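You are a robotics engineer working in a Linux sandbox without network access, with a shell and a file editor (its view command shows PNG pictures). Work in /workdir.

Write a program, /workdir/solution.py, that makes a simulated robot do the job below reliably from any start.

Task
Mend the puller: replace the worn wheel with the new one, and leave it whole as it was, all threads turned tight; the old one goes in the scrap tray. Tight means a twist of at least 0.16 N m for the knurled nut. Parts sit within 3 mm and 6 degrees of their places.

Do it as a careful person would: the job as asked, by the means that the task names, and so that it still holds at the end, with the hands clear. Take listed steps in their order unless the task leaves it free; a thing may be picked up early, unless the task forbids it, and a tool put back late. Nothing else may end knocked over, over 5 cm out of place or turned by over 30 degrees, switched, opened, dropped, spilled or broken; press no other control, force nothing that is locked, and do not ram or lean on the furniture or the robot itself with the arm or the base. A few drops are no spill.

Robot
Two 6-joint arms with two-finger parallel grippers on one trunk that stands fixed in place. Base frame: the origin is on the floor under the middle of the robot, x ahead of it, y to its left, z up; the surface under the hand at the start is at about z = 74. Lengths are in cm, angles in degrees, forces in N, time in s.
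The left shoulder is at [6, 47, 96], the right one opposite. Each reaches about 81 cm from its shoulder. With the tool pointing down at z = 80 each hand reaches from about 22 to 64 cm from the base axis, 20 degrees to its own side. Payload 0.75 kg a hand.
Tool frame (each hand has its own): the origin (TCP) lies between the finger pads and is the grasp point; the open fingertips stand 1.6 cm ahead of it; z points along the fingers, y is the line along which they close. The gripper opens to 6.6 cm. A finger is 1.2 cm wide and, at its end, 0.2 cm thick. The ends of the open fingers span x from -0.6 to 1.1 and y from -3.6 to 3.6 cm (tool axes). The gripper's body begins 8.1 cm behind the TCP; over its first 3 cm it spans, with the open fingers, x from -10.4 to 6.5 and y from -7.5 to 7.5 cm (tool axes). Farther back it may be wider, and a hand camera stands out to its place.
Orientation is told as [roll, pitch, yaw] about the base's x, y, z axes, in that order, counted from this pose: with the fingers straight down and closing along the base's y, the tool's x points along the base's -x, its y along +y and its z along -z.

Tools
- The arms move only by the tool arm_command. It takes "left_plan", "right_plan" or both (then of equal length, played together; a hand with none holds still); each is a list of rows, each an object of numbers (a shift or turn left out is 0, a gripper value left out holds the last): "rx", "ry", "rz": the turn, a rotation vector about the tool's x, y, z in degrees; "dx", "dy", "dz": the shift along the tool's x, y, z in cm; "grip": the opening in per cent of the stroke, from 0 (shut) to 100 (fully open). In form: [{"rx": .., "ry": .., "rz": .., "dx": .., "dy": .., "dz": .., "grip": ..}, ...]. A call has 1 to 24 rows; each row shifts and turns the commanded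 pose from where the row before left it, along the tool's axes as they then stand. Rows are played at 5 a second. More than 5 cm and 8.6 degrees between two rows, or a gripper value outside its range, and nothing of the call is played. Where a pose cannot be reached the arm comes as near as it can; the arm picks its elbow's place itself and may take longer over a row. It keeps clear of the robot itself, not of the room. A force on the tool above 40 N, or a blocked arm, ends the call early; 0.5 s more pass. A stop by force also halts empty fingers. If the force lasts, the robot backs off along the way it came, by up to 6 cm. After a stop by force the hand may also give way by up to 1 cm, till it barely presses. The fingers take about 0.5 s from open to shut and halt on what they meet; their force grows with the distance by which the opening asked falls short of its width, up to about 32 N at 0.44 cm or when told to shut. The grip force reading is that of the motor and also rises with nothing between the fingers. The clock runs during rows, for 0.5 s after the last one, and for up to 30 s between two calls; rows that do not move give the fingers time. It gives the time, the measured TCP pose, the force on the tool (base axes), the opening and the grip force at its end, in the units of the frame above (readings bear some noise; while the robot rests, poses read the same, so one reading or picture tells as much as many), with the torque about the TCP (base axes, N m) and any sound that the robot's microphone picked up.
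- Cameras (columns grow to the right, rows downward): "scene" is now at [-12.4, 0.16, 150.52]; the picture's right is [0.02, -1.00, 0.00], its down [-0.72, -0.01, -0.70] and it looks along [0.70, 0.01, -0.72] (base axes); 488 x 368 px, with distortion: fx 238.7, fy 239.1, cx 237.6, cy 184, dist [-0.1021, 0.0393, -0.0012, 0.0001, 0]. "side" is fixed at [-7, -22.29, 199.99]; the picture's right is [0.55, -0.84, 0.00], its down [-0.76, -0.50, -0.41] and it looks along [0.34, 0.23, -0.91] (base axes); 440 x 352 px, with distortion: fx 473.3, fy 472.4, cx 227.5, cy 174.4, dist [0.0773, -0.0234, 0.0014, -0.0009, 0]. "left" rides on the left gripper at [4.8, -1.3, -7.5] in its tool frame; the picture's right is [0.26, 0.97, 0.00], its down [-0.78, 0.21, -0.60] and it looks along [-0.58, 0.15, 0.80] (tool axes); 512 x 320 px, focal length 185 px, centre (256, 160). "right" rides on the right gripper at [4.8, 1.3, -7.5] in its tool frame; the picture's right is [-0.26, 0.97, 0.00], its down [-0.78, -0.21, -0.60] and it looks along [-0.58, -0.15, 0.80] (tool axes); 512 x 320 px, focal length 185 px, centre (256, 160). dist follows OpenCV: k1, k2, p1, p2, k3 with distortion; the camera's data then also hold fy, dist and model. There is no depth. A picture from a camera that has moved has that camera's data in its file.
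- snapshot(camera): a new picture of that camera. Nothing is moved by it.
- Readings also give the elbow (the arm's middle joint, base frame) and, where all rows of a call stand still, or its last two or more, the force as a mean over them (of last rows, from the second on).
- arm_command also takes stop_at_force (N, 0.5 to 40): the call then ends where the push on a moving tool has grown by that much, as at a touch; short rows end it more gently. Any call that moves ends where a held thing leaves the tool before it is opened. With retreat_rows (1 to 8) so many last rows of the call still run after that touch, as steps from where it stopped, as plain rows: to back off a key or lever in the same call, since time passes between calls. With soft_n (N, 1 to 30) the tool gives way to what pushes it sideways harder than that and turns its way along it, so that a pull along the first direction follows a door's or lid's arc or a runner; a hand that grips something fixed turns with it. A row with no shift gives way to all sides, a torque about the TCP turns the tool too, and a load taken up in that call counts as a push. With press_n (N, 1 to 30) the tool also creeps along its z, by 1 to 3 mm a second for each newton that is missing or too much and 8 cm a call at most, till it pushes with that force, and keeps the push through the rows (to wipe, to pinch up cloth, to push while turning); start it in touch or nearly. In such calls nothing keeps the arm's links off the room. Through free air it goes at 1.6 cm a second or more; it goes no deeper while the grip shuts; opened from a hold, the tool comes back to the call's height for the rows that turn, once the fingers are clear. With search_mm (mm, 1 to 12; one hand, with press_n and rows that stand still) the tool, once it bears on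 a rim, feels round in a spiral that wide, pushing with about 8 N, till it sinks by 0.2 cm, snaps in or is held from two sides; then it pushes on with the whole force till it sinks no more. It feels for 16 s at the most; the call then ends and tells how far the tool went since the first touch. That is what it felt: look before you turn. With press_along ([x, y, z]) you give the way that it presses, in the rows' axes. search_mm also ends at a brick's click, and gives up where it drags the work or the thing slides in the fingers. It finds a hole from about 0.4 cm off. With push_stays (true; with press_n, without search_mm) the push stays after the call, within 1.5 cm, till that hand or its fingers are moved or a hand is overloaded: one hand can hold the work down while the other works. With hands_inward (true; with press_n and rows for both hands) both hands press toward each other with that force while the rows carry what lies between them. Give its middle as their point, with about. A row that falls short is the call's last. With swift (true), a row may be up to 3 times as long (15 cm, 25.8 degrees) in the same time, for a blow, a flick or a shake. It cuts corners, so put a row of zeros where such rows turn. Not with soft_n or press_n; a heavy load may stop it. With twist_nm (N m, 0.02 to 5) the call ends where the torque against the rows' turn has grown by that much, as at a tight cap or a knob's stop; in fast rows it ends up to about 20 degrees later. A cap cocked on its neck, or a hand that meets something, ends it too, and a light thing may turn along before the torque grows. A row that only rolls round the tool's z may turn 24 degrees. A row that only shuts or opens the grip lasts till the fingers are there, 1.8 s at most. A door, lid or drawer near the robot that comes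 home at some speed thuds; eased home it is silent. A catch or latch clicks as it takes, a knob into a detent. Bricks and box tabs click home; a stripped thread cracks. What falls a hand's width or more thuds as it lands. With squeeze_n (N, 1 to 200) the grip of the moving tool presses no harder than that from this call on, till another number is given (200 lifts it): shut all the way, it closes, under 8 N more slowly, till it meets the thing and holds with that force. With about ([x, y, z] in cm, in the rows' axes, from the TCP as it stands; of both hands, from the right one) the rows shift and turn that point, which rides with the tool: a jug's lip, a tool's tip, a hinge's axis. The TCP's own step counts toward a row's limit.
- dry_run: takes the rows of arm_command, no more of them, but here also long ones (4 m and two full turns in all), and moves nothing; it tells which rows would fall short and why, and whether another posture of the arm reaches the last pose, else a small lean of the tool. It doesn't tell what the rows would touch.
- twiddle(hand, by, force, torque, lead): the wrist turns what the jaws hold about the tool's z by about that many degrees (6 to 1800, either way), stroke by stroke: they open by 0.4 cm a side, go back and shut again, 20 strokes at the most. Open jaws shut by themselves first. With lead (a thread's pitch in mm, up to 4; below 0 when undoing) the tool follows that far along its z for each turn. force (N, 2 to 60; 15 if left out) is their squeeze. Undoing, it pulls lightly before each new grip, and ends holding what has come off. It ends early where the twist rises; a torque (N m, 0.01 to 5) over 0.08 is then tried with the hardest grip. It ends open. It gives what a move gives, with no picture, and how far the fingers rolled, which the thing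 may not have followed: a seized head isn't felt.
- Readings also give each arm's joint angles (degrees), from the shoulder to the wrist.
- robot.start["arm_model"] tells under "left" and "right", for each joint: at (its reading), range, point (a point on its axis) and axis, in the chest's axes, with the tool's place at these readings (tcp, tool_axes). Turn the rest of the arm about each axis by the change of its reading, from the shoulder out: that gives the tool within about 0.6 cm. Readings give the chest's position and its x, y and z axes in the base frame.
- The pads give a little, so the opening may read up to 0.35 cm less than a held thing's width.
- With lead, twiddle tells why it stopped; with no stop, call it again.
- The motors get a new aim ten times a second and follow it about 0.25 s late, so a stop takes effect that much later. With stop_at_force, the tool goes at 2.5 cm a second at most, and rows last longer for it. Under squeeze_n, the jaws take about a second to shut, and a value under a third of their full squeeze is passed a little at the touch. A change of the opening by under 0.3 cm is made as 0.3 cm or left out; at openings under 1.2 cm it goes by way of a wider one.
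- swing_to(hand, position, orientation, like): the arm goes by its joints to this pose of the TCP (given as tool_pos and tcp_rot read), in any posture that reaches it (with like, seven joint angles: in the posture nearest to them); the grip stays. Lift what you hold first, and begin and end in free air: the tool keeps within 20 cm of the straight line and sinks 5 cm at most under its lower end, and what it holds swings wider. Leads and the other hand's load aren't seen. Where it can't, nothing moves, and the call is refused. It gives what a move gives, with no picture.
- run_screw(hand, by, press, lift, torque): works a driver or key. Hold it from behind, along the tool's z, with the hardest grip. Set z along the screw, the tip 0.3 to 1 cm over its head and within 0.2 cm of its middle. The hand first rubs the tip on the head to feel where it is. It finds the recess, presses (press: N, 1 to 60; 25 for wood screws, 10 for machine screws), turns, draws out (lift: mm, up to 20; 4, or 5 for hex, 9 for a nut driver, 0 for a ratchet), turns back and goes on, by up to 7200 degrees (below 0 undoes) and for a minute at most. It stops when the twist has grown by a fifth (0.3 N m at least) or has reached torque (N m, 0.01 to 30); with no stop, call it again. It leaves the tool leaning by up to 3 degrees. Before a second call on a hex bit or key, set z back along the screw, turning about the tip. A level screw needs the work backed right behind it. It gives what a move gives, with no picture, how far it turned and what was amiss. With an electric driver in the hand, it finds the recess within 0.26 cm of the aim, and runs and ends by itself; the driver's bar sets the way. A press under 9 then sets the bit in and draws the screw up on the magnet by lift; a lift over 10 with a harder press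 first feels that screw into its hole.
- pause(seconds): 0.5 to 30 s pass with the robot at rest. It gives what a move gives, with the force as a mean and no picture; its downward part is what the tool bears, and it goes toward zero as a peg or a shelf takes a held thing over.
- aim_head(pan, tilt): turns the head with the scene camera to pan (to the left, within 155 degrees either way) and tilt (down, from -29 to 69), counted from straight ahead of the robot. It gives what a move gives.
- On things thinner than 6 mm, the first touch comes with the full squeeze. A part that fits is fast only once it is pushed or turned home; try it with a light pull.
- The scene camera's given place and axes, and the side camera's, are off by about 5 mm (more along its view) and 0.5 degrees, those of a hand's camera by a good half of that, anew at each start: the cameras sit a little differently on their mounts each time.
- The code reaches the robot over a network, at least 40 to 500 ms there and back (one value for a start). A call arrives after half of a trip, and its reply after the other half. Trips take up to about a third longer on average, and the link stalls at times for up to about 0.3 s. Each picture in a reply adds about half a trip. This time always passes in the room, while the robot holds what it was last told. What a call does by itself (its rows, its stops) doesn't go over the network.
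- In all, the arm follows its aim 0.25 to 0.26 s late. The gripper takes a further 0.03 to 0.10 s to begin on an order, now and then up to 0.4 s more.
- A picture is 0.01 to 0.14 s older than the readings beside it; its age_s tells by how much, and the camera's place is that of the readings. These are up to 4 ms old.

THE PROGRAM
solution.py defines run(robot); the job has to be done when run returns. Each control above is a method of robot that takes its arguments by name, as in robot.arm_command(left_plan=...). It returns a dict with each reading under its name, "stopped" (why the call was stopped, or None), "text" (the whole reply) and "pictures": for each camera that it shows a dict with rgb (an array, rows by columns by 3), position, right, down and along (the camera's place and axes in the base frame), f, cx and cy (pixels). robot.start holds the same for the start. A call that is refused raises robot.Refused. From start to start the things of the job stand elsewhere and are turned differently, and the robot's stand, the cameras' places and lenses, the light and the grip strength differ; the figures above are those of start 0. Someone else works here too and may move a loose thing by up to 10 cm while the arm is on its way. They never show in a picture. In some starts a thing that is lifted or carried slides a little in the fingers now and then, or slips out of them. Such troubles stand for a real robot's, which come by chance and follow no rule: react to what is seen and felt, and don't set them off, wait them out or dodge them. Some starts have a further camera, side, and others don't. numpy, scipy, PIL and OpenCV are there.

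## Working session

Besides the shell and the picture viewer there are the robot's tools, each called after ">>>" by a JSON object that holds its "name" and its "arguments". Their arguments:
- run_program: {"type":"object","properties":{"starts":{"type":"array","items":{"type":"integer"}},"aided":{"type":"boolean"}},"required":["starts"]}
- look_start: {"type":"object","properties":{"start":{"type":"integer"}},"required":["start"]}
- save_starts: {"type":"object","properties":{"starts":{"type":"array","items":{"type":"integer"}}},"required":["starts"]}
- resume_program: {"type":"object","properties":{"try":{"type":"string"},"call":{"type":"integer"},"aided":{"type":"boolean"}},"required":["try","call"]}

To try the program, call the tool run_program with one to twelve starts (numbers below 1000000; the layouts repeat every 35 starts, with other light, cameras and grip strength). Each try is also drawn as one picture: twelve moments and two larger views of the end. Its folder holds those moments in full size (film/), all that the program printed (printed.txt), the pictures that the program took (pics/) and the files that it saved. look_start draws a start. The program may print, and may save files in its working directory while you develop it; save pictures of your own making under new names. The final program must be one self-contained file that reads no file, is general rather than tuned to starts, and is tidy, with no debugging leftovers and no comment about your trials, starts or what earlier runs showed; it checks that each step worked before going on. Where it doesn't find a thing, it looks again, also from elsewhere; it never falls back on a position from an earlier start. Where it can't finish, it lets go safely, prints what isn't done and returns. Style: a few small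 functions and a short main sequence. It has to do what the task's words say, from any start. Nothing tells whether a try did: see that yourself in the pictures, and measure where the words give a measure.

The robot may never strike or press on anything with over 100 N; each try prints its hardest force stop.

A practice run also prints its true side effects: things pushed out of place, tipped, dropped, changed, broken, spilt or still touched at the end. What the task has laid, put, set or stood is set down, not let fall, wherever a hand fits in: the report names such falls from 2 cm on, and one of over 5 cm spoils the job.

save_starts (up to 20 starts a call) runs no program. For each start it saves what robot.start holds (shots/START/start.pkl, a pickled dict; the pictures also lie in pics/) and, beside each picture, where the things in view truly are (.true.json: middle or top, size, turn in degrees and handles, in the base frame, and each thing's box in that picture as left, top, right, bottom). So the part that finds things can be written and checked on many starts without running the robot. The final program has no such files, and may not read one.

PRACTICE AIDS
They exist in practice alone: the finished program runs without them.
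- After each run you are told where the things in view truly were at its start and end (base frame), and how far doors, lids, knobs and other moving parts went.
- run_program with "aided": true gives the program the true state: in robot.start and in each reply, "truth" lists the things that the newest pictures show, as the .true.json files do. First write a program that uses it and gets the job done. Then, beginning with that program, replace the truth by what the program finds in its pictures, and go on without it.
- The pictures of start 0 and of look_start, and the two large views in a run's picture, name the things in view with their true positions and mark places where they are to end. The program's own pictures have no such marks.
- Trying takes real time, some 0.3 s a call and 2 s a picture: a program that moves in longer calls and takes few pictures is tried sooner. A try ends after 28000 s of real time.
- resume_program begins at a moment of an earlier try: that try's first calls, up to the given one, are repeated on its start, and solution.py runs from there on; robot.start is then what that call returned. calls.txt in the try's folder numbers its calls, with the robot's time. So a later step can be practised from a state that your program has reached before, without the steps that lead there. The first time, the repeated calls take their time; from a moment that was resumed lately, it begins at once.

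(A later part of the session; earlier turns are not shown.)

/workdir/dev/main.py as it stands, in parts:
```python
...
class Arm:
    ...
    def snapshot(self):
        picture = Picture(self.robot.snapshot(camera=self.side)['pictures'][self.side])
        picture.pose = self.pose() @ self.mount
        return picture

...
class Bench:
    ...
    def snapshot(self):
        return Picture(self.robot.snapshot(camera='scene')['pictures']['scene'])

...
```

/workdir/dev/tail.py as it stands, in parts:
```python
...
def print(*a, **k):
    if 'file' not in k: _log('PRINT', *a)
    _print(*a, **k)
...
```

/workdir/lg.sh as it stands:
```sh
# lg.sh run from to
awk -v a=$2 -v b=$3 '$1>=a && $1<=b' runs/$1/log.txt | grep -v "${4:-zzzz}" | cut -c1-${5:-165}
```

>>> {"name": "run_program", "arguments": {"starts": [47,49,54,55], "aided": true}}

```text
start 47: the program ran to its end; ended at 542 s after 324 calls; force stops 0; side effects: none; picture: runs/032_start47/film.png
truly, at the start (base frame, cm): wheel middle [31.7, 20.0, 75.1], turned -45.0 degrees; wheel middle [43.5, 5.5, 83.1], turned -90.0 degrees; toothed pulley middle [43.5, 5.5, 85.2], turned -90.0 degrees; knurled nut middle [43.5, 5.5, 87.3], turned -90.0 degrees; worn wheel middle [43.5, 5.5, 78.5], turned -90.0 degrees; scrap tray top [44.5, -9.7, 74.4], turned -90.0 degrees; binding thread cone middle [33.5, -24.2, 82.4], turned -40.0 degrees; binding thread cone middle [46.0, -24.2, 82.4], turned 10.0 degrees; scrap tray middle [44.5, -9.7, 75.5], turned -90.0 degrees; binding thread cone middle [58.5, -24.2, 82.4], turned -90.0 degrees; square post middle [55.0, -34.7, 86.6], turned -90.0 degrees; puller leaflet middle [67.8, 4.5, 87.3], turned -97.0 degrees; square post middle [61.0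, -34.7, 86.6], turned -90.0 degrees; door lever middle [76.4, 46.1, 102.1], turned to -0.0 degrees (shut 0.0, open 40.0)
truly, at the end (base frame, cm): wheel middle [43.5, 5.5, 78.5], turned -18.0 degrees; spacer sleeve middle [43.5, 5.5, 80.8], turned -89.0 degrees; wheel middle [43.5, 5.5, 83.1], turned -120.0 degrees; toothed pulley middle [43.5, 5.5, 85.2], turned -120.0 degrees; knurled nut middle [43.5, 5.5, 87.4], turned 111.0 degrees; worn wheel middle [44.3, -9.8, 75.5], turned -147.0 degrees; scrap tray top [44.6, -9.6, 74.4], turned -90.0 degrees; binding thread cone middle [33.5, -24.2, 82.4], turned -40.0 degrees; binding thread cone middle [46.0, -24.2, 82.4], turned 10.0 degrees; square post middle [55.0, -34.7, 86.6], turned -90.0 degrees; thread guide bar middle [32.0, -53.2, 75.8], turned -90.0 degrees; bar rest middle [32.0, -53.2, 74.7], turned -90.0 degrees; square post middle [61.0, -34.7, 86.6], turned -90.0 degrees; binding thread cone middle [58.5, -24.2, 82.4], turned -90.0 degrees; thread stand foot middle [45.0, -53.2, 79.7], turned -90.0 degrees
truly, parts that move: door lever turns from 0 (shut) to 40 (open) degrees: -0 at the start, -0 to -0 on the way, -0 at the end
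Setback: the sleeve slipped out of the fingers.
The puller is mended and the worn wheel lies in the scrap tray.

start 49: the program ran to its end; ended at 694 s after 394 calls; force stops 0; side effects: none; picture: runs/032_start49/film.png
truly, at the start (base frame, cm): wheel middle [38.0, 18.4, 75.1], turned 82.0 degrees; wheel middle [43.5, 5.5, 83.1], turned -90.0 degrees; toothed pulley middle [43.5, 5.5, 85.2], turned -90.0 degrees; knurled nut middle [43.5, 5.5, 87.3], turned -90.0 degrees; worn wheel middle [43.5, 5.5, 78.5], turned -90.0 degrees; scrap tray top [44.5, -9.7, 74.4], turned -90.0 degrees; binding thread cone middle [33.5, -24.2, 82.4], turned -40.0 degrees; binding thread cone middle [46.0, -24.2, 82.4], turned 10.0 degrees; scrap tray middle [44.5, -9.7, 75.5], turned -90.0 degrees; binding thread cone middle [58.5, -24.2, 82.4], turned -90.0 degrees; square post middle [55.0, -34.7, 86.6], turned -90.0 degrees; square post middle [61.0, -34.7, 86.6], turned -90.0 degrees; puller leaflet middle [71.1, 4.9, 87.3], turned -93.0 degrees
truly, at the end (base frame, cm): wheel middle [43.5, 5.5, 78.5], turned 165.0 degrees; spacer sleeve middle [43.5, 5.5, 80.8], turned -179.0 degrees; wheel middle [43.5, 5.5, 83.1], turned -103.0 degrees; toothed pulley middle [43.5, 5.5, 85.2], turned -75.0 degrees; knurled nut middle [43.5, 5.5, 87.4], turned -56.0 degrees; worn wheel middle [44.3, -9.8, 75.5], turned -146.0 degrees; scrap tray top [44.6, -9.7, 74.4], turned -90.0 degrees; binding thread cone middle [33.5, -24.2, 82.4], turned -40.0 degrees; binding thread cone middle [46.0, -24.2, 82.4], turned 10.0 degrees; square post middle [55.0, -34.7, 86.6], turned -90.0 degrees; thread guide bar middle [32.0, -53.2, 75.8], turned -90.0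 degrees; bar rest middle [32.0, -53.2, 74.7], turned -90.0 degrees; square post middle [61.0, -34.7, 86.6], turned -90.0 degrees; binding thread cone middle [58.5, -24.2, 82.4], turned -90.0 degrees; thread stand foot middle [45.0, -53.2, 79.7], turned -90.0 degrees
truly, parts that move: door lever turns from 0 (shut) to 40 (open) degrees: -0 at the start, -0 to -0 on the way, -0 at the end
Setback: the nut slipped out of the fingers.
Setback: the fingers did not close on the nut.
Setback: the fingers did not close on the nut.
Setback: the fingers did not close on the nut.
Setback: the pulley slipped out of the fingers.
The puller is mended and the worn wheel lies in the scrap tray.

start 54: the program ran to its end; ended at 544 s after 316 calls; force stops 0; side effects: none; picture: runs/032_start54/film.png
truly, at the start (base frame, cm): wheel middle [40.9, 13.5, 75.1], turned -174.0 degrees; spacer sleeve middle [38.5, 0.5, 80.8], turned -90.0 degrees; wheel middle [38.5, 0.5, 83.1], turned -90.0 degrees; toothed pulley middle [38.5, 0.5, 85.2], turned -90.0 degrees; knurled nut middle [38.5, 0.5, 87.3], turned -90.0 degrees; worn wheel middle [38.5, 0.5, 78.5], turned -90.0 degrees; scrap tray top [39.5, -14.7, 74.4], turned -90.0 degrees; binding thread cone middle [28.5, -29.2, 82.4], turned -40.0 degrees; binding thread cone middle [41.0, -29.2, 82.4], turned 10.0 degrees; scrap tray middle [39.5, -14.7, 75.5], turned -90.0 degrees; binding thread cone middle [53.5, -29.2, 82.4], turned -90.0 degrees; square post middle [50.0, -39.7, 86.6], turned -90.0 degrees
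truly, at the end (base frame, cm): wheel middle [38.5, 0.5, 78.5], turned -107.0 degrees; spacer sleeve middle [38.5, 0.5, 80.8], turned -87.0 degrees; wheel middle [38.5, 0.5, 83.1], turned -90.0 degrees; toothed pulley middle [38.5, 0.5, 85.2], turned -64.0 degrees; knurled nut middle [38.5, 0.5, 87.4], turned 49.0 degrees; worn wheel middle [39.9, -14.3, 75.5], turned -114.0 degrees; scrap tray top [39.6, -14.6, 74.4], turned -90.0 degrees; binding thread cone middle [28.5, -29.2, 82.4], turned -40.0 degrees; binding thread cone middle [41.0, -29.2, 82.4], turned 10.0 degrees; square post middle [50.0, -39.7, 86.6], turned -90.0 degrees; square post middle [56.0, -39.7, 86.6], turned -90.0 degrees; binding thread cone middle [53.5, -29.2, 82.4], turned -90.0 degrees; scrap tray middle [39.6, -14.6, 75.5], turned -90.0 degrees; thread guide bar middle [27.0, -58.2, 75.8], turned -90.0 degrees; bar rest middle [27.0, -58.2, 74.7], turned -90.0 degrees; post holder middle [53.0, -39.7, 75.6], turned 0.0 degrees
truly, parts that move: door lever turns from 0 (shut) to 40 (open) degrees: -0 at the start, -0 to -0 on the way, -0 at the end
The puller is mended and the worn wheel lies in the scrap tray.

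start 55: the program ran to its end; ended at 494 s after 297 calls; force stops 0; side effects: none; picture: runs/032_start55/film.png
truly, at the start (base frame, cm): wheel middle [31.4, 12.5, 75.1], turned 115.0 degrees; wheel middle [43.5, 15.5, 83.1], turned -90.0 degrees; toothed pulley middle [43.5, 15.5, 85.2], turned -90.0 degrees; knurled nut middle [43.5, 15.5, 87.3], turned -90.0 degrees; worn wheel middle [43.5, 15.5, 78.5], turned -90.0 degrees; scrap tray top [44.5, 0.3, 74.4], turned -90.0 degrees; binding thread cone middle [33.5, -14.2, 82.4], turned -40.0 degrees; binding thread cone middle [46.0, -14.2, 82.4], turned 10.0 degrees; scrap tray middle [44.5, 0.3, 75.5], turned -90.0 degrees; binding thread cone middle [58.5, -14.2, 82.4], turned -90.0 degrees; square post middle [55.0, -24.7, 86.6], turned -90.0 degrees; puller leaflet middle [65.8, 14.6, 87.3], turned -82.0 degrees; square post middle [61.0, -24.7, 86.6], turned -90.0 degrees
truly, at the end (base frame, cm): wheel middle [43.5, 15.5, 78.5], turned -7.0 degrees; spacer sleeve middle [43.5, 15.5, 80.8], turned -86.0 degrees; wheel middle [43.5, 15.5, 83.1], turned -94.0 degrees; toothed pulley middle [43.5, 15.5, 85.2], turned -74.0 degrees; knurled nut middle [43.5, 15.5, 87.3], turned 126.0 degrees; worn wheel middle [44.6, 0.9, 75.5], turned -30.0 degrees; scrap tray top [44.5, 0.4, 74.4], turned -89.0 degrees; binding thread cone middle [33.5, -14.2, 82.4], turned -40.0 degrees; thread guide bar middle [32.0, -43.2, 75.8], turned -90.0 degrees; bar rest middle [32.0, -43.2, 74.7], turned -90.0 degrees; square post middle [55.0, -24.7, 86.6], turned -90.0 degrees; binding thread cone middle [46.0, -14.2, 82.4], turned 10.0 degrees; thread stand foot middle [45.0, -43.2, 79.7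], turned -90.0 degrees; square post middle [61.0, -24.7, 86.6], turned -90.0 degrees
truly, parts that move: door lever turns from 0 (shut) to 40 (open) degrees: -0 at the start, -0 to -0 on the way, -0 at the end
The puller is mended and the worn wheel lies in the scrap tray.
```

```bash
cd /workdir; python3 sm2.py 032; for s in 47 49; do echo == $s; ls runs/031_start$s/pics | grep png | tr '\n' ' ' | sed 's/.png//g'; echo; done; awk '{printf "%s:%s%s ", $1,$2,substr($4,1,1)}' runs/031_start47/calls.txt
```

```text
## 032_start47 t 542 F21 tw ['0.34'] 113 take_off: the sleeve slipped out of the fingers.
## 032_start49 t 694 F22 tw ['0.34'] 62 unscrew: the nut slipped out of the fingers. | 77 unscrew: the fingers did not close on the nut. | 96 unscrew: the fingers did not close on the nut. | 113 unscrew: the fingers did not close on the nut. | 149 take_off: the pulley slipped out of the fingers.
## 032_start54 t 544 F16 tw ['0.32'] 
## 032_start55 t 494 F23 tw ['0.49'] 
== 47
000_left 000_right 000_scene 000_side 001_scene 005_left 006_left 009_left 011_left 014_left 016_left 085_left 091_left 094_left 096_left 105_left 111_left 113_left 115_left 126_left 131_left 133_left 136_left 145_left 150_left 154_right 155_right 157_right 159_right 162_right 164_right 176_right 177_scene 179_right 181_right 191_right 196_right 200_left 202_left 209_left 211_left 224_left 226_left 228_left 232_left 234_left 237_left 243_left 245_left 258_left 260_left 262_left 269_left 271_left 285_left 287_left 289_left 295_left 297_left 307_left 309_left 311_left 318_left 320_left 375_left 
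== 49
000_left 000_right 000_scene 000_side 001_scene 005_left 006_left 009_left 011_left 014_left 016_left 086_left 092_left 095_left 097_left 106_left 112_left 114_left 117_left 127_left 133_left 135_left 137_left 146_left 153_left 157_right 158_right 160_right 162_right 164_right 166_right 178_right 179_scene 181_right 186_right 190_left 192_left 199_left 201_left 214_left 216_left 218_left 225_left 227_left 240_left 242_left 244_left 251_left 253_left 266_left 268_left 270_left 276_left 278_left 288_left 290_left 292_left 298_left 301_left 313_left 315_left 317_left 374_left 
1:0.1s 2:6.0a 3:9.0a 4:9.1s 5:9.2s 6:12.0a 7:12.0s 8:15.7a 9:15.8s 10:18.5a 11:18.6s 12:19.6a 13:19.7s 14:20.9a 15:22.5a 16:23.5a 17:25.7a 18:26.6a 19:27.6a 20:28.8a 21:32.2a 22:35.9a 23:38.1a 24:39.7a 25:43.3a 26:44.3a 27:45.4a 28:48.8a 29:52.6a 30:54.2a 31:57.8a 32:58.7a 33:59.9a 34:63.3a 35:67.0a 36:69.1a 37:72.6a 38:73.8a 39:75.5a 40:78.9a 41:82.7a 42:84.7a 43:88.2a 44:89.6a 45:91.3a 46:94.7a 47:98.5a 48:99.6a 49:103.2a 50:104.4a 51:105.4a 52:106.3a 53:107.5a 54:110.9a 55:114.7a 56:116.2a 57:119.8a 58:120.8a 59:122.5a 60:125.8a 61:129.6a 62:130.6a 63:132.8a 64:135.4a 65:135.4s 66:137.1a 67:138.5a 68:140.5a 69:142.3a 70:142.3s 71:145.3a 72:145.4s 73:146.7a 74:146.7s 75:147.9a 76:149.1a 77:151.5a 78:152.9a 79:154.4a 80:155.9a 81:158.5a 82:158.6s 83:160.2a 84:161.6a 85:163.6a 86:165.4a 87:165.5s 88:168.5a 89:168.6s 90:169.9a 91:169.9s 92:171.2a 93:172.5a 94:174.3a 95:175.7a 96:177.9a 97:179.6a 98:180.6a 99:183.2a 100:183.3s 101:185.0a 102:186.3a 103:187.9a 104:189.7a 105:189.8s 106:192.7a 107:192.8s 108:194.5a 109:194.5s 110:195.9a 111:197.2a 112:200.6a 113:202.0a 114:204.2a 115:205.2a 116:208.2a 117:208.2s 118:209.9a 119:211.3a 120:213.3a 121:215.1a 122:215.2s 123:219.9a 124:223.2a 125:223.3s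 126:223.4s 127:226.4a 128:226.5s 129:230.2a 130:230.2s 131:232.7a 132:232.8s 133:234.7a 134:234.7s 135:236.5a 136:237.8a 137:239.6a 138:241.0a 139:243.2a 140:244.9a 141:246.8a 142:247.9a 143:249.3a 144:250.9a 145:250.9s 146:251.1s 147:253.7a 148:253.7s 149:255.6a 150:255.7s 151:256.9a 152:258.1a 153:259.8a 154:261.2a 155:263.4a 156:265.8a 157:266.8a 158:269.5a 159:269.6s 160:271.4a 161:272.7a 162:273.7a 163:275.5a 164:275.6s 165:280.5a 166:284.7a 167:284.7s 168:286.2a 169:286.2s 170:287.7a 171:289.3a 172:291.0a 173:292.3a 174:295.3a 175:295.4s 176:297.1a 177:297.2s 178:299.1a 179:300.5a 180:301.4a 181:302.8a 182:304.2a 183:305.4a 184:306.8a 185:309.3a 186:310.7a 187:312.1a 188:315.3a 189:315.4s 190:317.9a 191:318.0s 192:319.4a 193:319.5s 194:320.5a 195:322.3a 196:324.7a 197:324.8s 198:327.7a 199:327.7s 200:329.2a 201:329.2s 202:330.7a 203:332.3a 204:333.6a 205:335.0a 206:339.2a 207:339.3s 208:340.7a 209:340.8s 210:342.1a 211:343.2a 212:344.2a 213:345.6a 214:347.0a 215:348.2a 216:349.5a 217:351.3a 218:352.5a 219:354.2a 220:356.8a 221:356.8s 222:359.2a 223:359.3s 224:360.7a 225:360.8s 226:362.2a 227:363.6a 228:365.3a 229:366.7a 230:369.5a 231:369.6s 232:370.9a 233:370.9s 234:372.4a 235:373.8a 236:374.8a 237:376.3a 238:378.5a 239:379.9a 240:382.0a 241:383.2a 242:384.6a 243:385.8a 244:387.8a 245:390.0a 246:390.0s 247:392.2a 248:392.2s 249:393.9a 250:393.9s 251:395.4a 252:397.0a 253:398.1a 254:399.5a 255:402.1a 256:402.1s 257:403.6a 258:403.7s 259:405.0a 260:406.2a 261:407.2a 262:408.5a 263:409.9a 264:411.3a 265:412.9a 266:414.9a 267:414.9s 268:417.0a 269:417.1s 270:418.7a 271:418.8s 272:420.2a 273:421.8a 274:422.9a 275:424.3a 276:426.9a 277:427.0s 278:428.3a 279:428.3s 280:429.8a 281:431.0a 282:432.4a 283:435.4a 284:437.5a 285:441.3a 286:442.9a 287:446.5a 288:447.9a 289:449.2a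 290:451.0a 291:456.4a 292:458.0a 293:461.5a 294:462.5a 295:463.5a 296:464.7a 297:466.4a 298:471.7a 299:472.9a 300:476.5a 301:477.6a 302:478.8a 303:484.2a 304:485.6a 305:489.1a 306:490.3a 307:491.5a 308:496.9a 309:498.1a 310:501.7a 311:502.7a 312:503.6a 313:505.3a 314:510.7a 315:511.9a 316:515.4a 317:516.4a 318:517.6a 319:523.0a 320:524.5a 321:528.1a 322:529.1a 323:530.3a 324:533.2a 325:534.2a 326:535.2a 327:536.4a 328:537.3a 329:538.9a 330:539.0s 331:540.1a 332:541.2a 333:545.0a 
```

```bash
cd /workdir; cat > solution.py <<'E'
def run(robot):
    print(robot.start['text'][:1500])
    robot.snapshot(camera='right'); robot.snapshot(camera='scene')
E
awk '$1>=118 && $1<=160 {printf "%s:%s%s ", $1,$2,substr($4,1,1)}' runs/031_start49/calls.txt; sh lg.sh 032_start47 125 160 "match\|fit_part" 170
```

```text
118:219.9a 119:221.4a 120:222.4a 121:223.7a 122:225.5a 123:225.7s 124:230.1a 125:233.6a 126:233.7s 127:233.9s 128:236.7a 129:236.9s 130:240.7a 131:240.8s 132:243.4a 133:243.6s 134:245.6a 135:245.7s 136:247.7a 137:249.1a 138:251.0a 139:252.4a 140:254.7a 141:256.4a 142:259.0a 143:260.1a 144:262.0a 145:262.1s 146:262.5s 147:266.6a 148:266.7s 149:268.5a 150:270.0a 151:271.2a 152:273.1a 153:273.2s 154:278.0a 155:282.1a 156:282.2s 157:283.8a 158:283.9s 159:285.5a 160:287.1a 125  219    l move [ 0.03 -0.11  9.49] miss [-0.01  0.14 -0.79] 0.7 F [ 4.9 -2.8 -7.6] w 3.12
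126  221    l move [ 0.03 -0.11 18.44] miss [-0.21  0.18 -0.07] 0.8 F [ 1.2 -0.3 -4.5] w 3.12
127  222    grip 0 3.08 32.3
127  222 == lay_down left  [51.55 20.49 74.  ] [51.49 20.65 76.4 ]
128  225    l move [ 7.54 14.89  6.89] miss [ 0.13 -0.05  0.44] 0.9 F [ 1.3 -1.6  1.9] w 3.08
129  225    TRUE spacer sleeve [ 7.7 14.9  4.8] tilt 2 yaw -57.0
129  225    held est [ 7.63 14.91  4.93] load [0.55 0.   2.33]
130  226    l move [ 7.56 14.98  3.56] miss [-0.22 -0.09 -0.09] 0.7 F [-4.9  3.5  1.5] w 3.08
131  228    l move [ 7.56 14.98  2.21] miss [ 0.2  -0.25  0.36] 0.7 F [-3.5  2.1  6.5] w 3.08
132  230    grip 100 6.57 0.0
133  232    l move [ 7.31 15.93  9.45] miss [ 0.11  0.05 -0.62] 0.5 F [ 6.  -3.8 -2.5] w 6.57
134  232    TRUE spacer sleeve [ 7.8 14.8  0. ] tilt 0 yaw -58.0
134  232    plan worn wheel -> (11.64,right,30,0,[44.91 -9.85 74.4 ],[44.41 -9.84 76.78])
135  236    l move [-16.05  27.51  36.  ] miss [-0.56  0.2   0.3 ] 1.6 F [ 2.8 -1.   1. ] w 6.57
136  240    r move [-5.24 -7.23 21.02] miss [-0.01 -0.26 -0.63] 1.1 F [-4.3 -5.5 -1.4] w 6.59
137  240    fit3 share 0.81 [ 0.26 -0.11 -0.12]
138  240    fit9 share 0.93 [-0.56  0.17  0.22 -1.17  1.66  2.1   0.58  0.9   0.17]
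139  243    r move [-0.16 -9.6  20.54] miss [ 0.18  0.03 -0.03] 0.3 F [-5.1 -4.9 -0.1] w 6.59
140  243    fit9 share 0.89 [ 0.51 -0.14  0.51 -0.41 -0.38  0.52  0.28 -0.01  0.14]
141  246    r move [-9.07 -3.13 20.54] miss [-0.05  0.09  0.03] 0.5 F [-4.2 -8.  -1. ] w 6.59
142  246    fit9 share 0.93 [-0.   -0.19  0.28  0.51 -0.21  0.31  0.28 -0.25  0.05]
142  246 == take_off right  worn wheel 30 0
143  249    r move [-4.27 -5.88 17.5 ] miss [ 0.06 -0.07  0.12] 0.5 F [0.3 1.7 2.4] w 6.59
144  249    fit9 share 0.95 [ 0.1   0.02 -0.3  -0.14  0.4  -0.31 -0.02  0.04 -0.14]
145  251    r move [-1.03 -1.42  7.94] miss [-0.14  0.05 -0.14] 0.2 F [-4.4 -6.5  1.5] w 6.59
146  251    fit9 share 0.78 [-0.   -0.13  0.2  -0.01  0.19  0.09  0.03  0.06 -0.06]
147  253    r move [-0.59 -0.81  6.64] miss [-0.13  0.07 -0.02] 0.6 F [-5.5 -6.8  1.4] w 6.59
148  254    r move [-0.29 -0.4   5.78] miss [0.09 0.05 0.01] 0.1 F [-5.9 -7.4  1.9] w 6.59
149  256    grip 0 5.45 9.2
150  257    r move [-0.2  -0.29  7.31] miss [-0.02 -0.1  -1.41] 0.6 F [  9.6  13.7 -13. ] w 5.43
151  260    r move [-0.23 -0.38  5.91] miss [ 0.02 -0.05  0.53] 0.1 F [ 6.3  8.4 -4.2] w 5.42
152  262    r move [-0.2  -0.29 18.46] miss [-0.05 -0.32 -0.44] 0.8 F [ 0.   1.  -4.9] w 5.42
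153  263    grip 0 5.38 32.5
153  263 == lay_down right  [44.91 -9.85 74.4 ] [44.41 -9.84 76.78]
154  267    r move [  0.5  -15.33   7.31] miss [0.14 0.26 0.75] 1.7 F [1.2 0.8 1.5] w 5.38
155  267    TRUE worn wheel [  1.4 -15.    5. ] tilt 2 yaw -148.0
155  267    held est [  1.02 -15.01   5.65] load [0.9  0.   2.27]
156  268    r move [  0.16 -15.33   4.72] miss [-0.09 -0.04 -0.12] 0.2 F [0.7 0.5 0.4] w 5.38
157  270    r move [  0.16 -15.33   3.37] miss [-0.07 -0.02  0.14] 0.6 F [-4.6 -6.3  5.6] w 5.38
158  271    grip 100 6.57 0.0
159  273    r move [ -3.24 -15.08   9.62] miss [-0.04 -0.11 -0.45] 0.7 F [ 4.3  5.7 -3. ] w 6.57
160  273    TRUE worn wheel [  0.8 -15.3   0.4] tilt 0 yaw -147.0; scrap tray [  1.1 -15.1   0. ] tilt 0 yaw -90.0
160  273    plan new wheel -> (7.66,left,30,-60,[44.05  5.49 77.4 ],[43.94  5.97 79.78])
```

>>> {"name": "resume_program", "arguments": {"try": "031_start47", "call": 141, "aided": true}}

```text
start 47: the program ran to its end; ended at 247 s after 2 calls; force stops 1, the hardest at 40 N; side effects: none; picture: runs/033_start47/film.png
truly, at the start (base frame, cm): wheel middle [31.7, 20.0, 75.1], turned -45.0 degrees; wheel middle [43.5, 5.5, 83.1], turned -90.0 degrees; toothed pulley middle [43.5, 5.5, 85.2], turned -90.0 degrees; knurled nut middle [43.5, 5.5, 87.3], turned -90.0 degrees; worn wheel middle [43.5, 5.5, 78.5], turned -90.0 degrees; scrap tray top [44.5, -9.7, 74.4], turned -90.0 degrees; binding thread cone middle [33.5, -24.2, 82.4], turned -40.0 degrees; binding thread cone middle [46.0, -24.2, 82.4], turned 10.0 degrees; scrap tray middle [44.5, -9.7, 75.5], turned -90.0 degrees; binding thread cone middle [58.5, -24.2, 82.4], turned -90.0 degrees; square post middle [55.0, -34.7, 86.6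], turned -90.0 degrees; puller leaflet middle [67.8, 4.5, 87.3], turned -97.0 degrees; square post middle [61.0, -34.7, 86.6], turned -90.0 degrees; door lever middle [76.4, 46.1, 102.1], turned to -0.0 degrees (shut 0.0, open 40.0)
truly, at the end (base frame, cm): wheel middle [31.7, 20.0, 75.1], turned -45.0 degrees; spacer sleeve middle [52.8, 21.7, 75.2], turned -110.0 degrees; wheel middle [31.6, -2.3, 75.1], turned -105.0 degrees; toothed pulley middle [43.7, 17.1, 75.0], turned -80.0 degrees; knurled nut middle [31.7, 6.8, 75.0], turned 128.0 degrees; worn wheel middle [43.5, 5.5, 78.5], turned -86.0 degrees; scrap tray top [44.5, -9.7, 74.4], turned -90.0 degrees; scrap tray middle [44.5, -9.7, 75.5], turned -90.0 degrees; puller leaflet middle [67.8, 4.5, 87.3], turned -97.0 degrees; binding thread cone middle [46.0, -24.2, 82.4], turned 10.0 degrees; binding thread cone middle [33.5, -24.2, 82.4], turned -40.0 degrees; binding thread cone middle [58.5, -24.2, 82.4], turned -90.0 degrees; square post middle [55.0, -34.7, 86.6], turned -90.0 degrees; square post middle [61.0, -34.7, 86.6], turned -90.0 degrees; post holder middle [58.0, -34.7, 75.6], turned 0.0 degrees
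truly, parts that move: door lever turns from 0 (shut) to 40 (open) degrees: -0 at the start, -0 to -0 on the way, -0 at the end
clock: 246.8
left_tool_pos: [26.55, 33.39, 110.18]
left_tcp_rot: [1.3, -26.8, -32.4]
left_ft_force: [-0.3, 0.7, 0.5]
left_torque: [0.04, 0.04, -0.02]
left_width: 6.59
left_finger_force: 0.1
left_joint angles: [35.8, -38.4, 0.0, 119.2, -3.0, 72.5, 4.0]
left_elbow: [-5.32, 55.2, 123.23]
right_tool_pos: [42.3, 4.25, 85.7]
right_tcp_rot: [-0.1, -26.4, 56.2]
right_ft_force: [-0.4, -1.6, -0.3]
right_torque: [0.13, -0.06, -0.01]
right_width: 3.53
right_finger_force: 0.2
right_joint angles: [54.5, 45.1, 0.0, 63.1, 1.0, 45.5, -2.4]
right_elbow: [20.83, -26.29, 113.0]
right joints allow a turn about the tool's z of: [170.0, -170.0]
chest position: [-0.0, 0.0, 96.01]
chest axes: [[1.0, 0.0, 0.0], [0.0, 1.0, 0.0], [0.0, 0.0, 1.0]]
head pan, tilt: [12.6, 49.5]
stops so far: 1, the hardest at 40 N
stopped in row 4 (right hand): the held thing left the tool; the commanded pose is now the measured one
```

```bash
cd /workdir; sh lg.sh 032_start49 50 135 "match" 175
```

```text
 50  109    l move [ 0.    0.   15.22] miss [ 0.01 -0.11  0.7 ] 0.9 F [-8.2  8.9 -1.6] w 6.57
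 51  111    l move [ 0.    0.   15.22] miss [-0.01 -0.09  0.24] 0.3 F [-3.8  3.7 -0.1] w 6.57
 52  112    grip 0 3.69 29.3
 53  115    roll -294 [0.06, -0.04, -0.06] [3.9, -4.2, 8.1] j6 139.7 z 89.75
 54  119    push -7 rose 0.06 at [ 0.07  0.03 15.58] F [ -1.9   2.5 -12. ]
 55  122    grip 100 6.6 0.0
 56  125    roll 310 [-0.1, -0.04, 0.02] [1.6, -2.7, 0.0] j6 -154.4 z 89.99
 57  126    l move [ 0.    0.   15.37] miss [ 0.   -0.05 -0.05] 0.3 F [ 9.5 -9.1 -0.4] w 6.60
 58  128    grip 0 3.66 29.4
 59  131    roll -294 [0.22, -0.03, -0.07] [7.2, -7.8, -0.1] j6 139.3 z 89.66
 60  135    push -7 rose 0.91 at [-0.13  0.17 16.34] F [ 3.8 -4.  -3.2]
 61  137    push 4 rose -0.66 at [ 0.08  0.14 15.68] F [ 6.1 -5.1  7.4]
 62  139    !! ['stopped in row 5 (left hand): the held thing left the tool; the commanded pose is now the measured one']
 62  139 PRINT Setback: the nut slipped out of the fingers.
 62  139 == recover  nut
 63  141    grip 100 6.6 0.1
 64  142    l move [-0.08  0.01 21.58] miss [-0.06  0.08  0.04] 0.1 F [-9.7  9.6 -3.2] w 6.60
 66  149    l move [-4.13  4.57 22.54] miss [ 0.08 -0.03 -0.37] 0.3 F [ 4.6 -4.4 -0.6] w 6.60
 67  149    TRUE knurled nut [ 0.   0.  13.4] tilt 0 yaw -84.0
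 67  149    fit9 share 0.78 [ 0.12  0.3  -0.53  0.02  0.41  0.16  0.06  0.15  0.05]
 67  149    fit_part nut -> ([43.22  5.84 87.41],0.95)
 67  149    height_on_shaft nut -> 13.41
 67  149    plan nut -> (4.31,left,0,0,[31.24  7.35 74.  ],[31.24  7.35 76.32])
 67  149 == unscrew left  0
 68  152    l move [ 0.    0.   18.67] miss [-0.06  0.19  0.31] 0.3 F [-7.4  7.9 -2. ] w 6.60
 69  152    fit9 share 0.69 [ 0.02  1.23  0.29  0.   -1.    0.05 -0.01  0.02  0.18]
 70  154    l move [ 0.    0.   18.17] miss [ 0.05  0.03 -0.35] 0.4 F [ 2.1 -2.6 -0.5] w 6.60
 71  154    fit9 share 0.67 [-0.01  0.03 -0.02 -0.02  0.04  0.05  0.   -0.02  0.  ]
 72  156    l move [ 0.    0.   16.67] miss [ 0.1  -0.05  0.06] 0.3 F [ 9.3 -8.9  1.1] w 6.60
 73  158    l move [ 0.    0.   15.67] miss [ 0.12 -0.14  0.07] 0.5 F [ 8.  -8.7  1.6] w 6.60
 74  159    grip 100 6.6 0.0
 75  161    roll 156 [0.07, 0.13, 0.0] [7.7, -7.8, 0.0] j6 -154.9 z 90.92
 76  162    l move [ 0.    0.   15.52] miss [0.08 0.03 0.02] 0.4 F [ 2.3 -2.1 -2.2] w 6.60
 77  164    grip 0 0.0 20.6
 77  164 PRINT Setback: the fingers did not close on the nut.
 77  164 == recover  nut
 78  166    grip 100 6.54 0.0
 79  167    l move [ 0.17  0.12 18.8 ] miss [-0.03  0.04 -0.45] 0.3 F [ 0.4  0.2 -3.6] w 6.54
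 81  174    l move [-4.13  4.57 22.54] miss [-0.09 -0.05  0.19] 0.3 F [ 7.4 -7.5  1.1] w 6.54
 82  174    fit9 share 0.78 [ 0.09 -0.92 -0.07  0.02  0.46  0.1   0.05  0.1   0.18]
 82  174    fit_part nut -> ([43.22  5.84 87.43],0.91)
 82  174    height_on_shaft nut -> 13.43
 82  174    plan nut -> (4.31,left,0,0,[31.24  7.35 74.  ],[31.24  7.35 76.32])
 82  174 == unscrew left  0
 83  177    l move [ 0.    0.   18.67] miss [0.02 0.06 0.15] 0.2 F [-3.7  3.9  0.7] w 6.54
 84  177    fit9 share 0.67 [ 0.02  1.16  0.13 -0.02 -0.7   0.06  0.   -0.01  0.12]
 85  179    l move [ 0.    0.   18.17] miss [ 0.07 -0.02 -0.51] 0.3 F [  9.8 -10.6   1.4] w 6.54
 86  179    fit9 share 0.66 [-0.01  0.   -0.   -0.01  0.02  0.03 -0.01 -0.01  0.  ]
 87  181    l move [ 0.    0.   16.67] miss [ 0.04 -0.01 -0.06] 0.1 F [ 9.5 -9.8  0.4] w 6.54
 88  182    l move [ 0.    0.   15.67] miss [-0.02  0.02  0.32] 0.2 F [ 2.2 -2.6  1.5] w 6.54
 89  183    l move [ 0.    0.   15.67] miss [-0.03  0.01  0.31] 0.1 F [-4.7  4.7  0.6] w 6.54
 90  184    l move [ 0.    0.   15.67] miss [ 0.03 -0.11  0.29] 0.5 F [0.1 1.  2.8] w 6.54
 91  185    grip 100 6.54 0.0
 92  188    roll 156 [0.04, 0.09, 0.03] [2.1, -1.7, 1.3] j6 -154.9 z 90.76
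 93  189    l move [ 0.    0.   15.52] miss [ 0.05 -0.12  0.39] 0.1 F [-7.8  8.4 -1.7] w 6.54
 94  190    l move [ 0.    0.   15.52] miss [-0.06 -0.   -0.5 ] 0.3 F [ 7.9 -7.6  1.3] w 6.54
 95  191    l move [ 0.    0.   15.52] miss [ 0.    0.05 -0.01] 0.3 F [-2.8  2.6 -3.2] w 6.54
 96  192    grip 0 0.0 22.6
 96  192 PRINT Setback: the fingers did not close on the nut.
 96  192 == recover  nut
 97  194    grip 100 6.6 0.0
 98  196    l move [ 0.09  0.02 18.65] miss [-0.12  0.2  -0.66] 0.6 F [-0.4 -1.1 -3.7] w 6.60
100  203    l move [-4.13  4.57 22.54] miss [0.1  0.05 0.33] 0.4 F [ 5.  -6.8  0.8] w 6.60
101  203    fit9 share 0.79 [ 0.06 -0.85 -0.06  0.02  0.4   0.03  0.01  0.06  0.16]
101  203    fit_part nut -> ([43.23  5.85 87.44],0.95)
101  203    height_on_shaft nut -> 13.44
101  203    plan nut -> (4.31,left,0,0,[31.24  7.35 74.  ],[31.24  7.35 76.32])
101  203 == unscrew left  0
102  206    l move [ 0.    0.   18.67] miss [-0.08 -0.05 -0.08] 0.6 F [-7.8  9.1 -2.6] w 6.60
103  206    fit9 share 0.68 [-0.08  1.09  0.23 -0.01 -0.87 -0.02 -0.03  0.01  0.13]
104  208    l move [ 0.    0.   18.17] miss [ 0.07 -0.08 -0.4 ] 0.6 F [ 7.2 -7.5  0.1] w 6.60
105  208    fit9 share 0.69 [-0.01 -0.01 -0.    0.01  0.07  0.02 -0.02  0.   -0.  ]
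106  210    l move [ 0.    0.   16.67] miss [0.   0.01 0.27] 0.2 F [  9.3 -11.4   1.7] w 6.60
107  211    l move [ 0.    0.   15.67] miss [0.01 0.13 0.19] 0.5 F [-4.1  4.7 -0.1] w 6.60
108  212    grip 100 6.6 0.0
109  215    roll 155 [-0.11, -0.15, 0.03] [-7.6, 8.3, -2.1] j6 -154.7 z 91.27
110  216    l move [ 0.    0.   15.52] miss [ 0.16 -0.14  0.29] 0.6 F [-3.6  3.9 -0.7] w 6.60
111  217    l move [ 0.    0.   15.52] miss [-0.15  0.   -0.32] 0.3 F [ 2.9 -3.5  1.3] w 6.60
112  218    l move [ 0.    0.   15.52] miss [-0.07 -0.08  0.32] 0.3 F [-1.4  1.1  0.4] w 6.60
113  219    grip 0 0.0 21.2
113  219 PRINT Setback: the fingers did not close on the nut.
113  219 == recover  nut
114  221    grip 100 6.6 0.0
115  222    l move [ 0.06 -0.1  18.96] miss [-0.04  0.05 -0.63] 0.7 F [-1.4  1.4 -3.7] w 6.60
117  229    l move [-4.13  4.57 22.54] miss [-0.2   0.18 -0.02] 0.3 F [ 5.2 -5.9  0.9] w 6.60
118  229    fit9 share 0.82 [ 0.02 -0.85 -0.04  0.    0.37 -0.01 -0.01  0.03  0.15]
118  229    fit_part nut -> ([43.24  5.86 87.42],0.96)
118  229    height_on_shaft nut -> 13.42
118  229    plan nut -> (4.31,left,0,0,[31.24  7.35 74.  ],[31.24  7.35 76.32])
118  229 == unscrew left  0
119  231    l move [ 0.    0.   18.67] miss [-0.08  0.01  0.14] 0.4 F [-7.3  8.7 -1.3] w 6.60
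120  231    fit9 share 0.66 [ 0.02  0.99  0.2  -0.02 -0.66  0.04 -0.    0.01  0.11]
121  234    l move [ 0.    0.   18.17] miss [ 0.05 -0.16 -0.47] 0.4 F [ 7.7 -9.4  0.8] w 6.60
122  234    fit9 share 0.67 [-0.01  0.03 -0.01 -0.01  0.02  0.02 -0.   -0.   -0.  ]
123  236    l move [ 0.    0.   16.67] miss [0.11 0.08 0.06] 0.2 F [ 10.6 -11.2   1. ] w 6.60
124  237    l move [ 0.    0.   15.67] miss [0.01 0.04 0.67] 0.3 F [-1.6  2.4 -0.1] w 6.60
125  238    l move [ 0.    0.   15.67] miss [ 0.03 -0.16  0.14] 0.6 F [ 0.1 -0.8  2.3] w 6.60
126  239    grip 100 6.6 0.0
127  242    roll 156 [0.12, 0.15, -0.01] [4.5, -4.3, 2.1] j6 -154.4 z 90.58
128  243    l move [ 0.    0.   15.52] miss [-0.05  0.04 -0.27] 0.4 F [ 8.  -8.1 -1.5] w 6.60
129  244    grip 0 3.63 29.0
130  248    roll -295 [-0.1, -0.11, -0.01] [3.4, -4.4, -1.3] j6 139.7 z 91.17
131  252    push -7 rose 4.26 at [-0.01  0.   20.07] F [-1.8  3.1 -5.2]
132  253    l move [-0.01  0.   20.57] miss [-0.    0.03 -0.23] 0.0 F [-1.5  2.9 -4.9] w 3.63
133  255    roll 155 [0.12, 0.14, 0.0] [4.3, -4.1, 1.0] j6 0.6 z 96.75
133  255 == lay_down left  [31.24  7.35 74.  ] [31.24  7.35 76.32]
134  258    l move [-11.95   1.42   6.41] miss [0.13 0.05 0.14] 1.1 F [ 0.4 -1.8  1.2] w 3.63
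135  258    TRUE spacer sleeve [0.  0.  5.6] tilt 0 yaw -90.0; knurled nut [-11.8   1.1   4.1] tilt 7 yaw 63.0
135  258    held est [-11.85   1.55   4.64] load [0.11 0.   1.91]
135  258    fit_part nut -> ([31.32  7.42 78.64],0.23)
135  258    fit_part nut -> ([31.31  7.44 77.25],0.78)
```

```bash
cd /workdir; sh lg.sh 032_start49 0 24 "match" 175; cat dev/off.py
```

```text
  1    0    TRUE wheel [-5.5 12.9  0. ] tilt 0 yaw 82.0; wheel [0. 0. 8.] tilt 0 yaw -90.0; toothed pulley [ 0.    0.   10.15] tilt 0 yaw -90.0; knurled nut [ 0.   0.  12.3] t
  1    0 survey True [43.24  5.85 74.  ] {'new wheel': array([37.64, 18.85, 74.  ])} [44.2  -9.44 74.  ]
  1    0    plan nut -> (7.31,left,0,0,[31.24  7.35 74.  ],[31.24  7.35 76.32])
  2    6    r move [-15.24 -38.85  36.  ] miss [-0.24 -0.25 -0.21] 0.7 F [ 1.3  0.8 -1.9] w 6.60
  3    9    l move [-4.13  4.57 22.54] miss [ 0.06  0.16 -0.29] 0.4 F [-3.9  4.3 -1.1] w 6.60
  4    9    fit3 share 0.92 [-0.07  0.54  0.28]
  5    9    fit9 share 0.92 [ 0.08  0.08  0.09 -0.12  0.18 -1.17  0.15 -0.04 -0.  ]
  6   13    l move [-6.74  1.54 22.2 ] miss [-0.06 -0.18  0.05] 0.3 F [-3.5  5.9 -1.8] w 6.60
  7   13    fit9 share 0.92 [ 0.51 -0.18  0.29  0.25 -0.24  1.04  0.41  0.33  0.07]
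  8   17    l move [-0.86  6.86 22.2 ] miss [-0.02  0.19  0.03] 0.5 F [-5.7  4.2 -2.4] w 6.60
  9   17    fit9 share 0.88 [ 0.34 -0.22  0.56 -1.07 -0.4  -0.61 -0.05 -0.21  0.11]
  9   17 == unscrew left  0
 10   20    l move [ 0.    0.   17.62] miss [-0.02 -0.31  0.12] 0.5 F [ 2.1 -1.3  2.5] w 6.60
 11   20    fit9 share 0.91 [-0.59  0.95 -1.1   0.52  0.04 -0.04 -0.65  0.28  0.11]
 12   21    l move [ 0.    0.   17.12] miss [-0.05  0.09 -0.1 ] 0.2 F [-7.7  9.  -1.6] w 6.60
 13   21    fit9 share 0.93 [ 0.02  0.   -0.04 -0.02  0.    0.03  0.01  0.01 -0.01]
 14   22    l move [ 0.    0.   15.62] miss [ 0.16 -0.14 -0.02] 0.4 F [ 1.2 -1.1  3.2] w 6.60
 15   24    l move [ 0.    0.   14.62] miss [-0.01  0.1  -0.15] 0.3 F [-1.3  1.7  1.5] w 6.60
 16   25    grip 100 6.6 0.1
 17   27    roll 156 [0.13, 0.21, -0.01] [2.8, -3.6, 2.0] j6 -154.3 z 88.4
 18   28    l move [ 0.    0.   14.62] miss [-0.02  0.03 -0.2 ] 0.5 F [-1.3  1.3 -2.6] w 6.60
 19   30    grip 0 3.66 28.7
 20   34    roll -295 [-0.04, -0.25, -0.04] [1.5, -0.7, -0.3] j6 139.4 z 88.98
 21   38    push -7 rose 0.37 at [ 0.07  0.2  15.12] F [ 2.  -0.6 -6.4]
 22   40    push 4 rose -0.02 at [ 0.09  0.19 15.1 ] F [ 3.3 -1.6  6.2]
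 23   42    grip 100 6.57 0.0
 24   45    roll 309 [-0.09, -0.16, 0.03] [-6.3, 7.3, -2.1] j6 -154.3 z 89.43
import sys, pickle, glob, json, numpy as np, cv2
sys.path.insert(0,'/workdir'); sys.path.insert(0,'/workdir/dev')
from PIL import Image
import main as M
from main import *
np.set_printoptions(precision=2, suppress=True, linewidth=200)
def load(run):
    P=pickle.load(open(f'/workdir/runs/{run}/log.pkl','rb'))
    files=sorted(f for f in glob.glob(f'/workdir/runs/{run}/pics/*.png') if ('left' in f or 'right' in f) and not f.split('/')[-1].startswith('000'))
    assert len(files)==len(P),(len(files),len(P))
    for p,f in zip(P,files): p['file']=f
    return P
def pic(p):
    d=dict(p['data']); d['rgb']=np.array(Image.open(p['file']).convert('RGB')); q=Picture(d); q.pose=p['pose']@p['mount']; return q
def draw(q,items,s=2):
    im=cv2.resize(q.rgb.astype(np.uint8),None,fx=s,fy=s,interpolation=cv2.INTER_CUBIC)
    for T,model,col in items:
        C=inv(q.pose)@T; e=model(inv(C)[:3,3]); uv=q.project(apply(C,e[:,:3]))
        for u in uv: cv2.circle(im,tuple(int(x) for x in np.clip((u+0.5)*s,-9999,9999)),1,col,-1)
    return im
def save(ims,cols=2,f='/workdir/v/a.png'):
    while len(ims)%cols: ims.append(ims[0]*0)
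    Image.fromarray(np.vstack([np.hstack(ims[i:i+cols]) for i in range(0,len(ims),cols)])).save(f)
def state(run,n):
    d, arms, working, c0 = pickle.loads(pickle.load(open('/workdir/runs/%s/ck.pkl' % run, 'rb'))[n])
    b = Bench.__new__(Bench); b.__dict__.update(d); b.robot = None; b.arms = []
    for x in arms:
        a = Arm.__new__(Arm); a.__dict__.update(x); a.robot = None; b.arms.append(a)
    b.working = next((a for a in b.arms if a.side == working), None)
    return b
```

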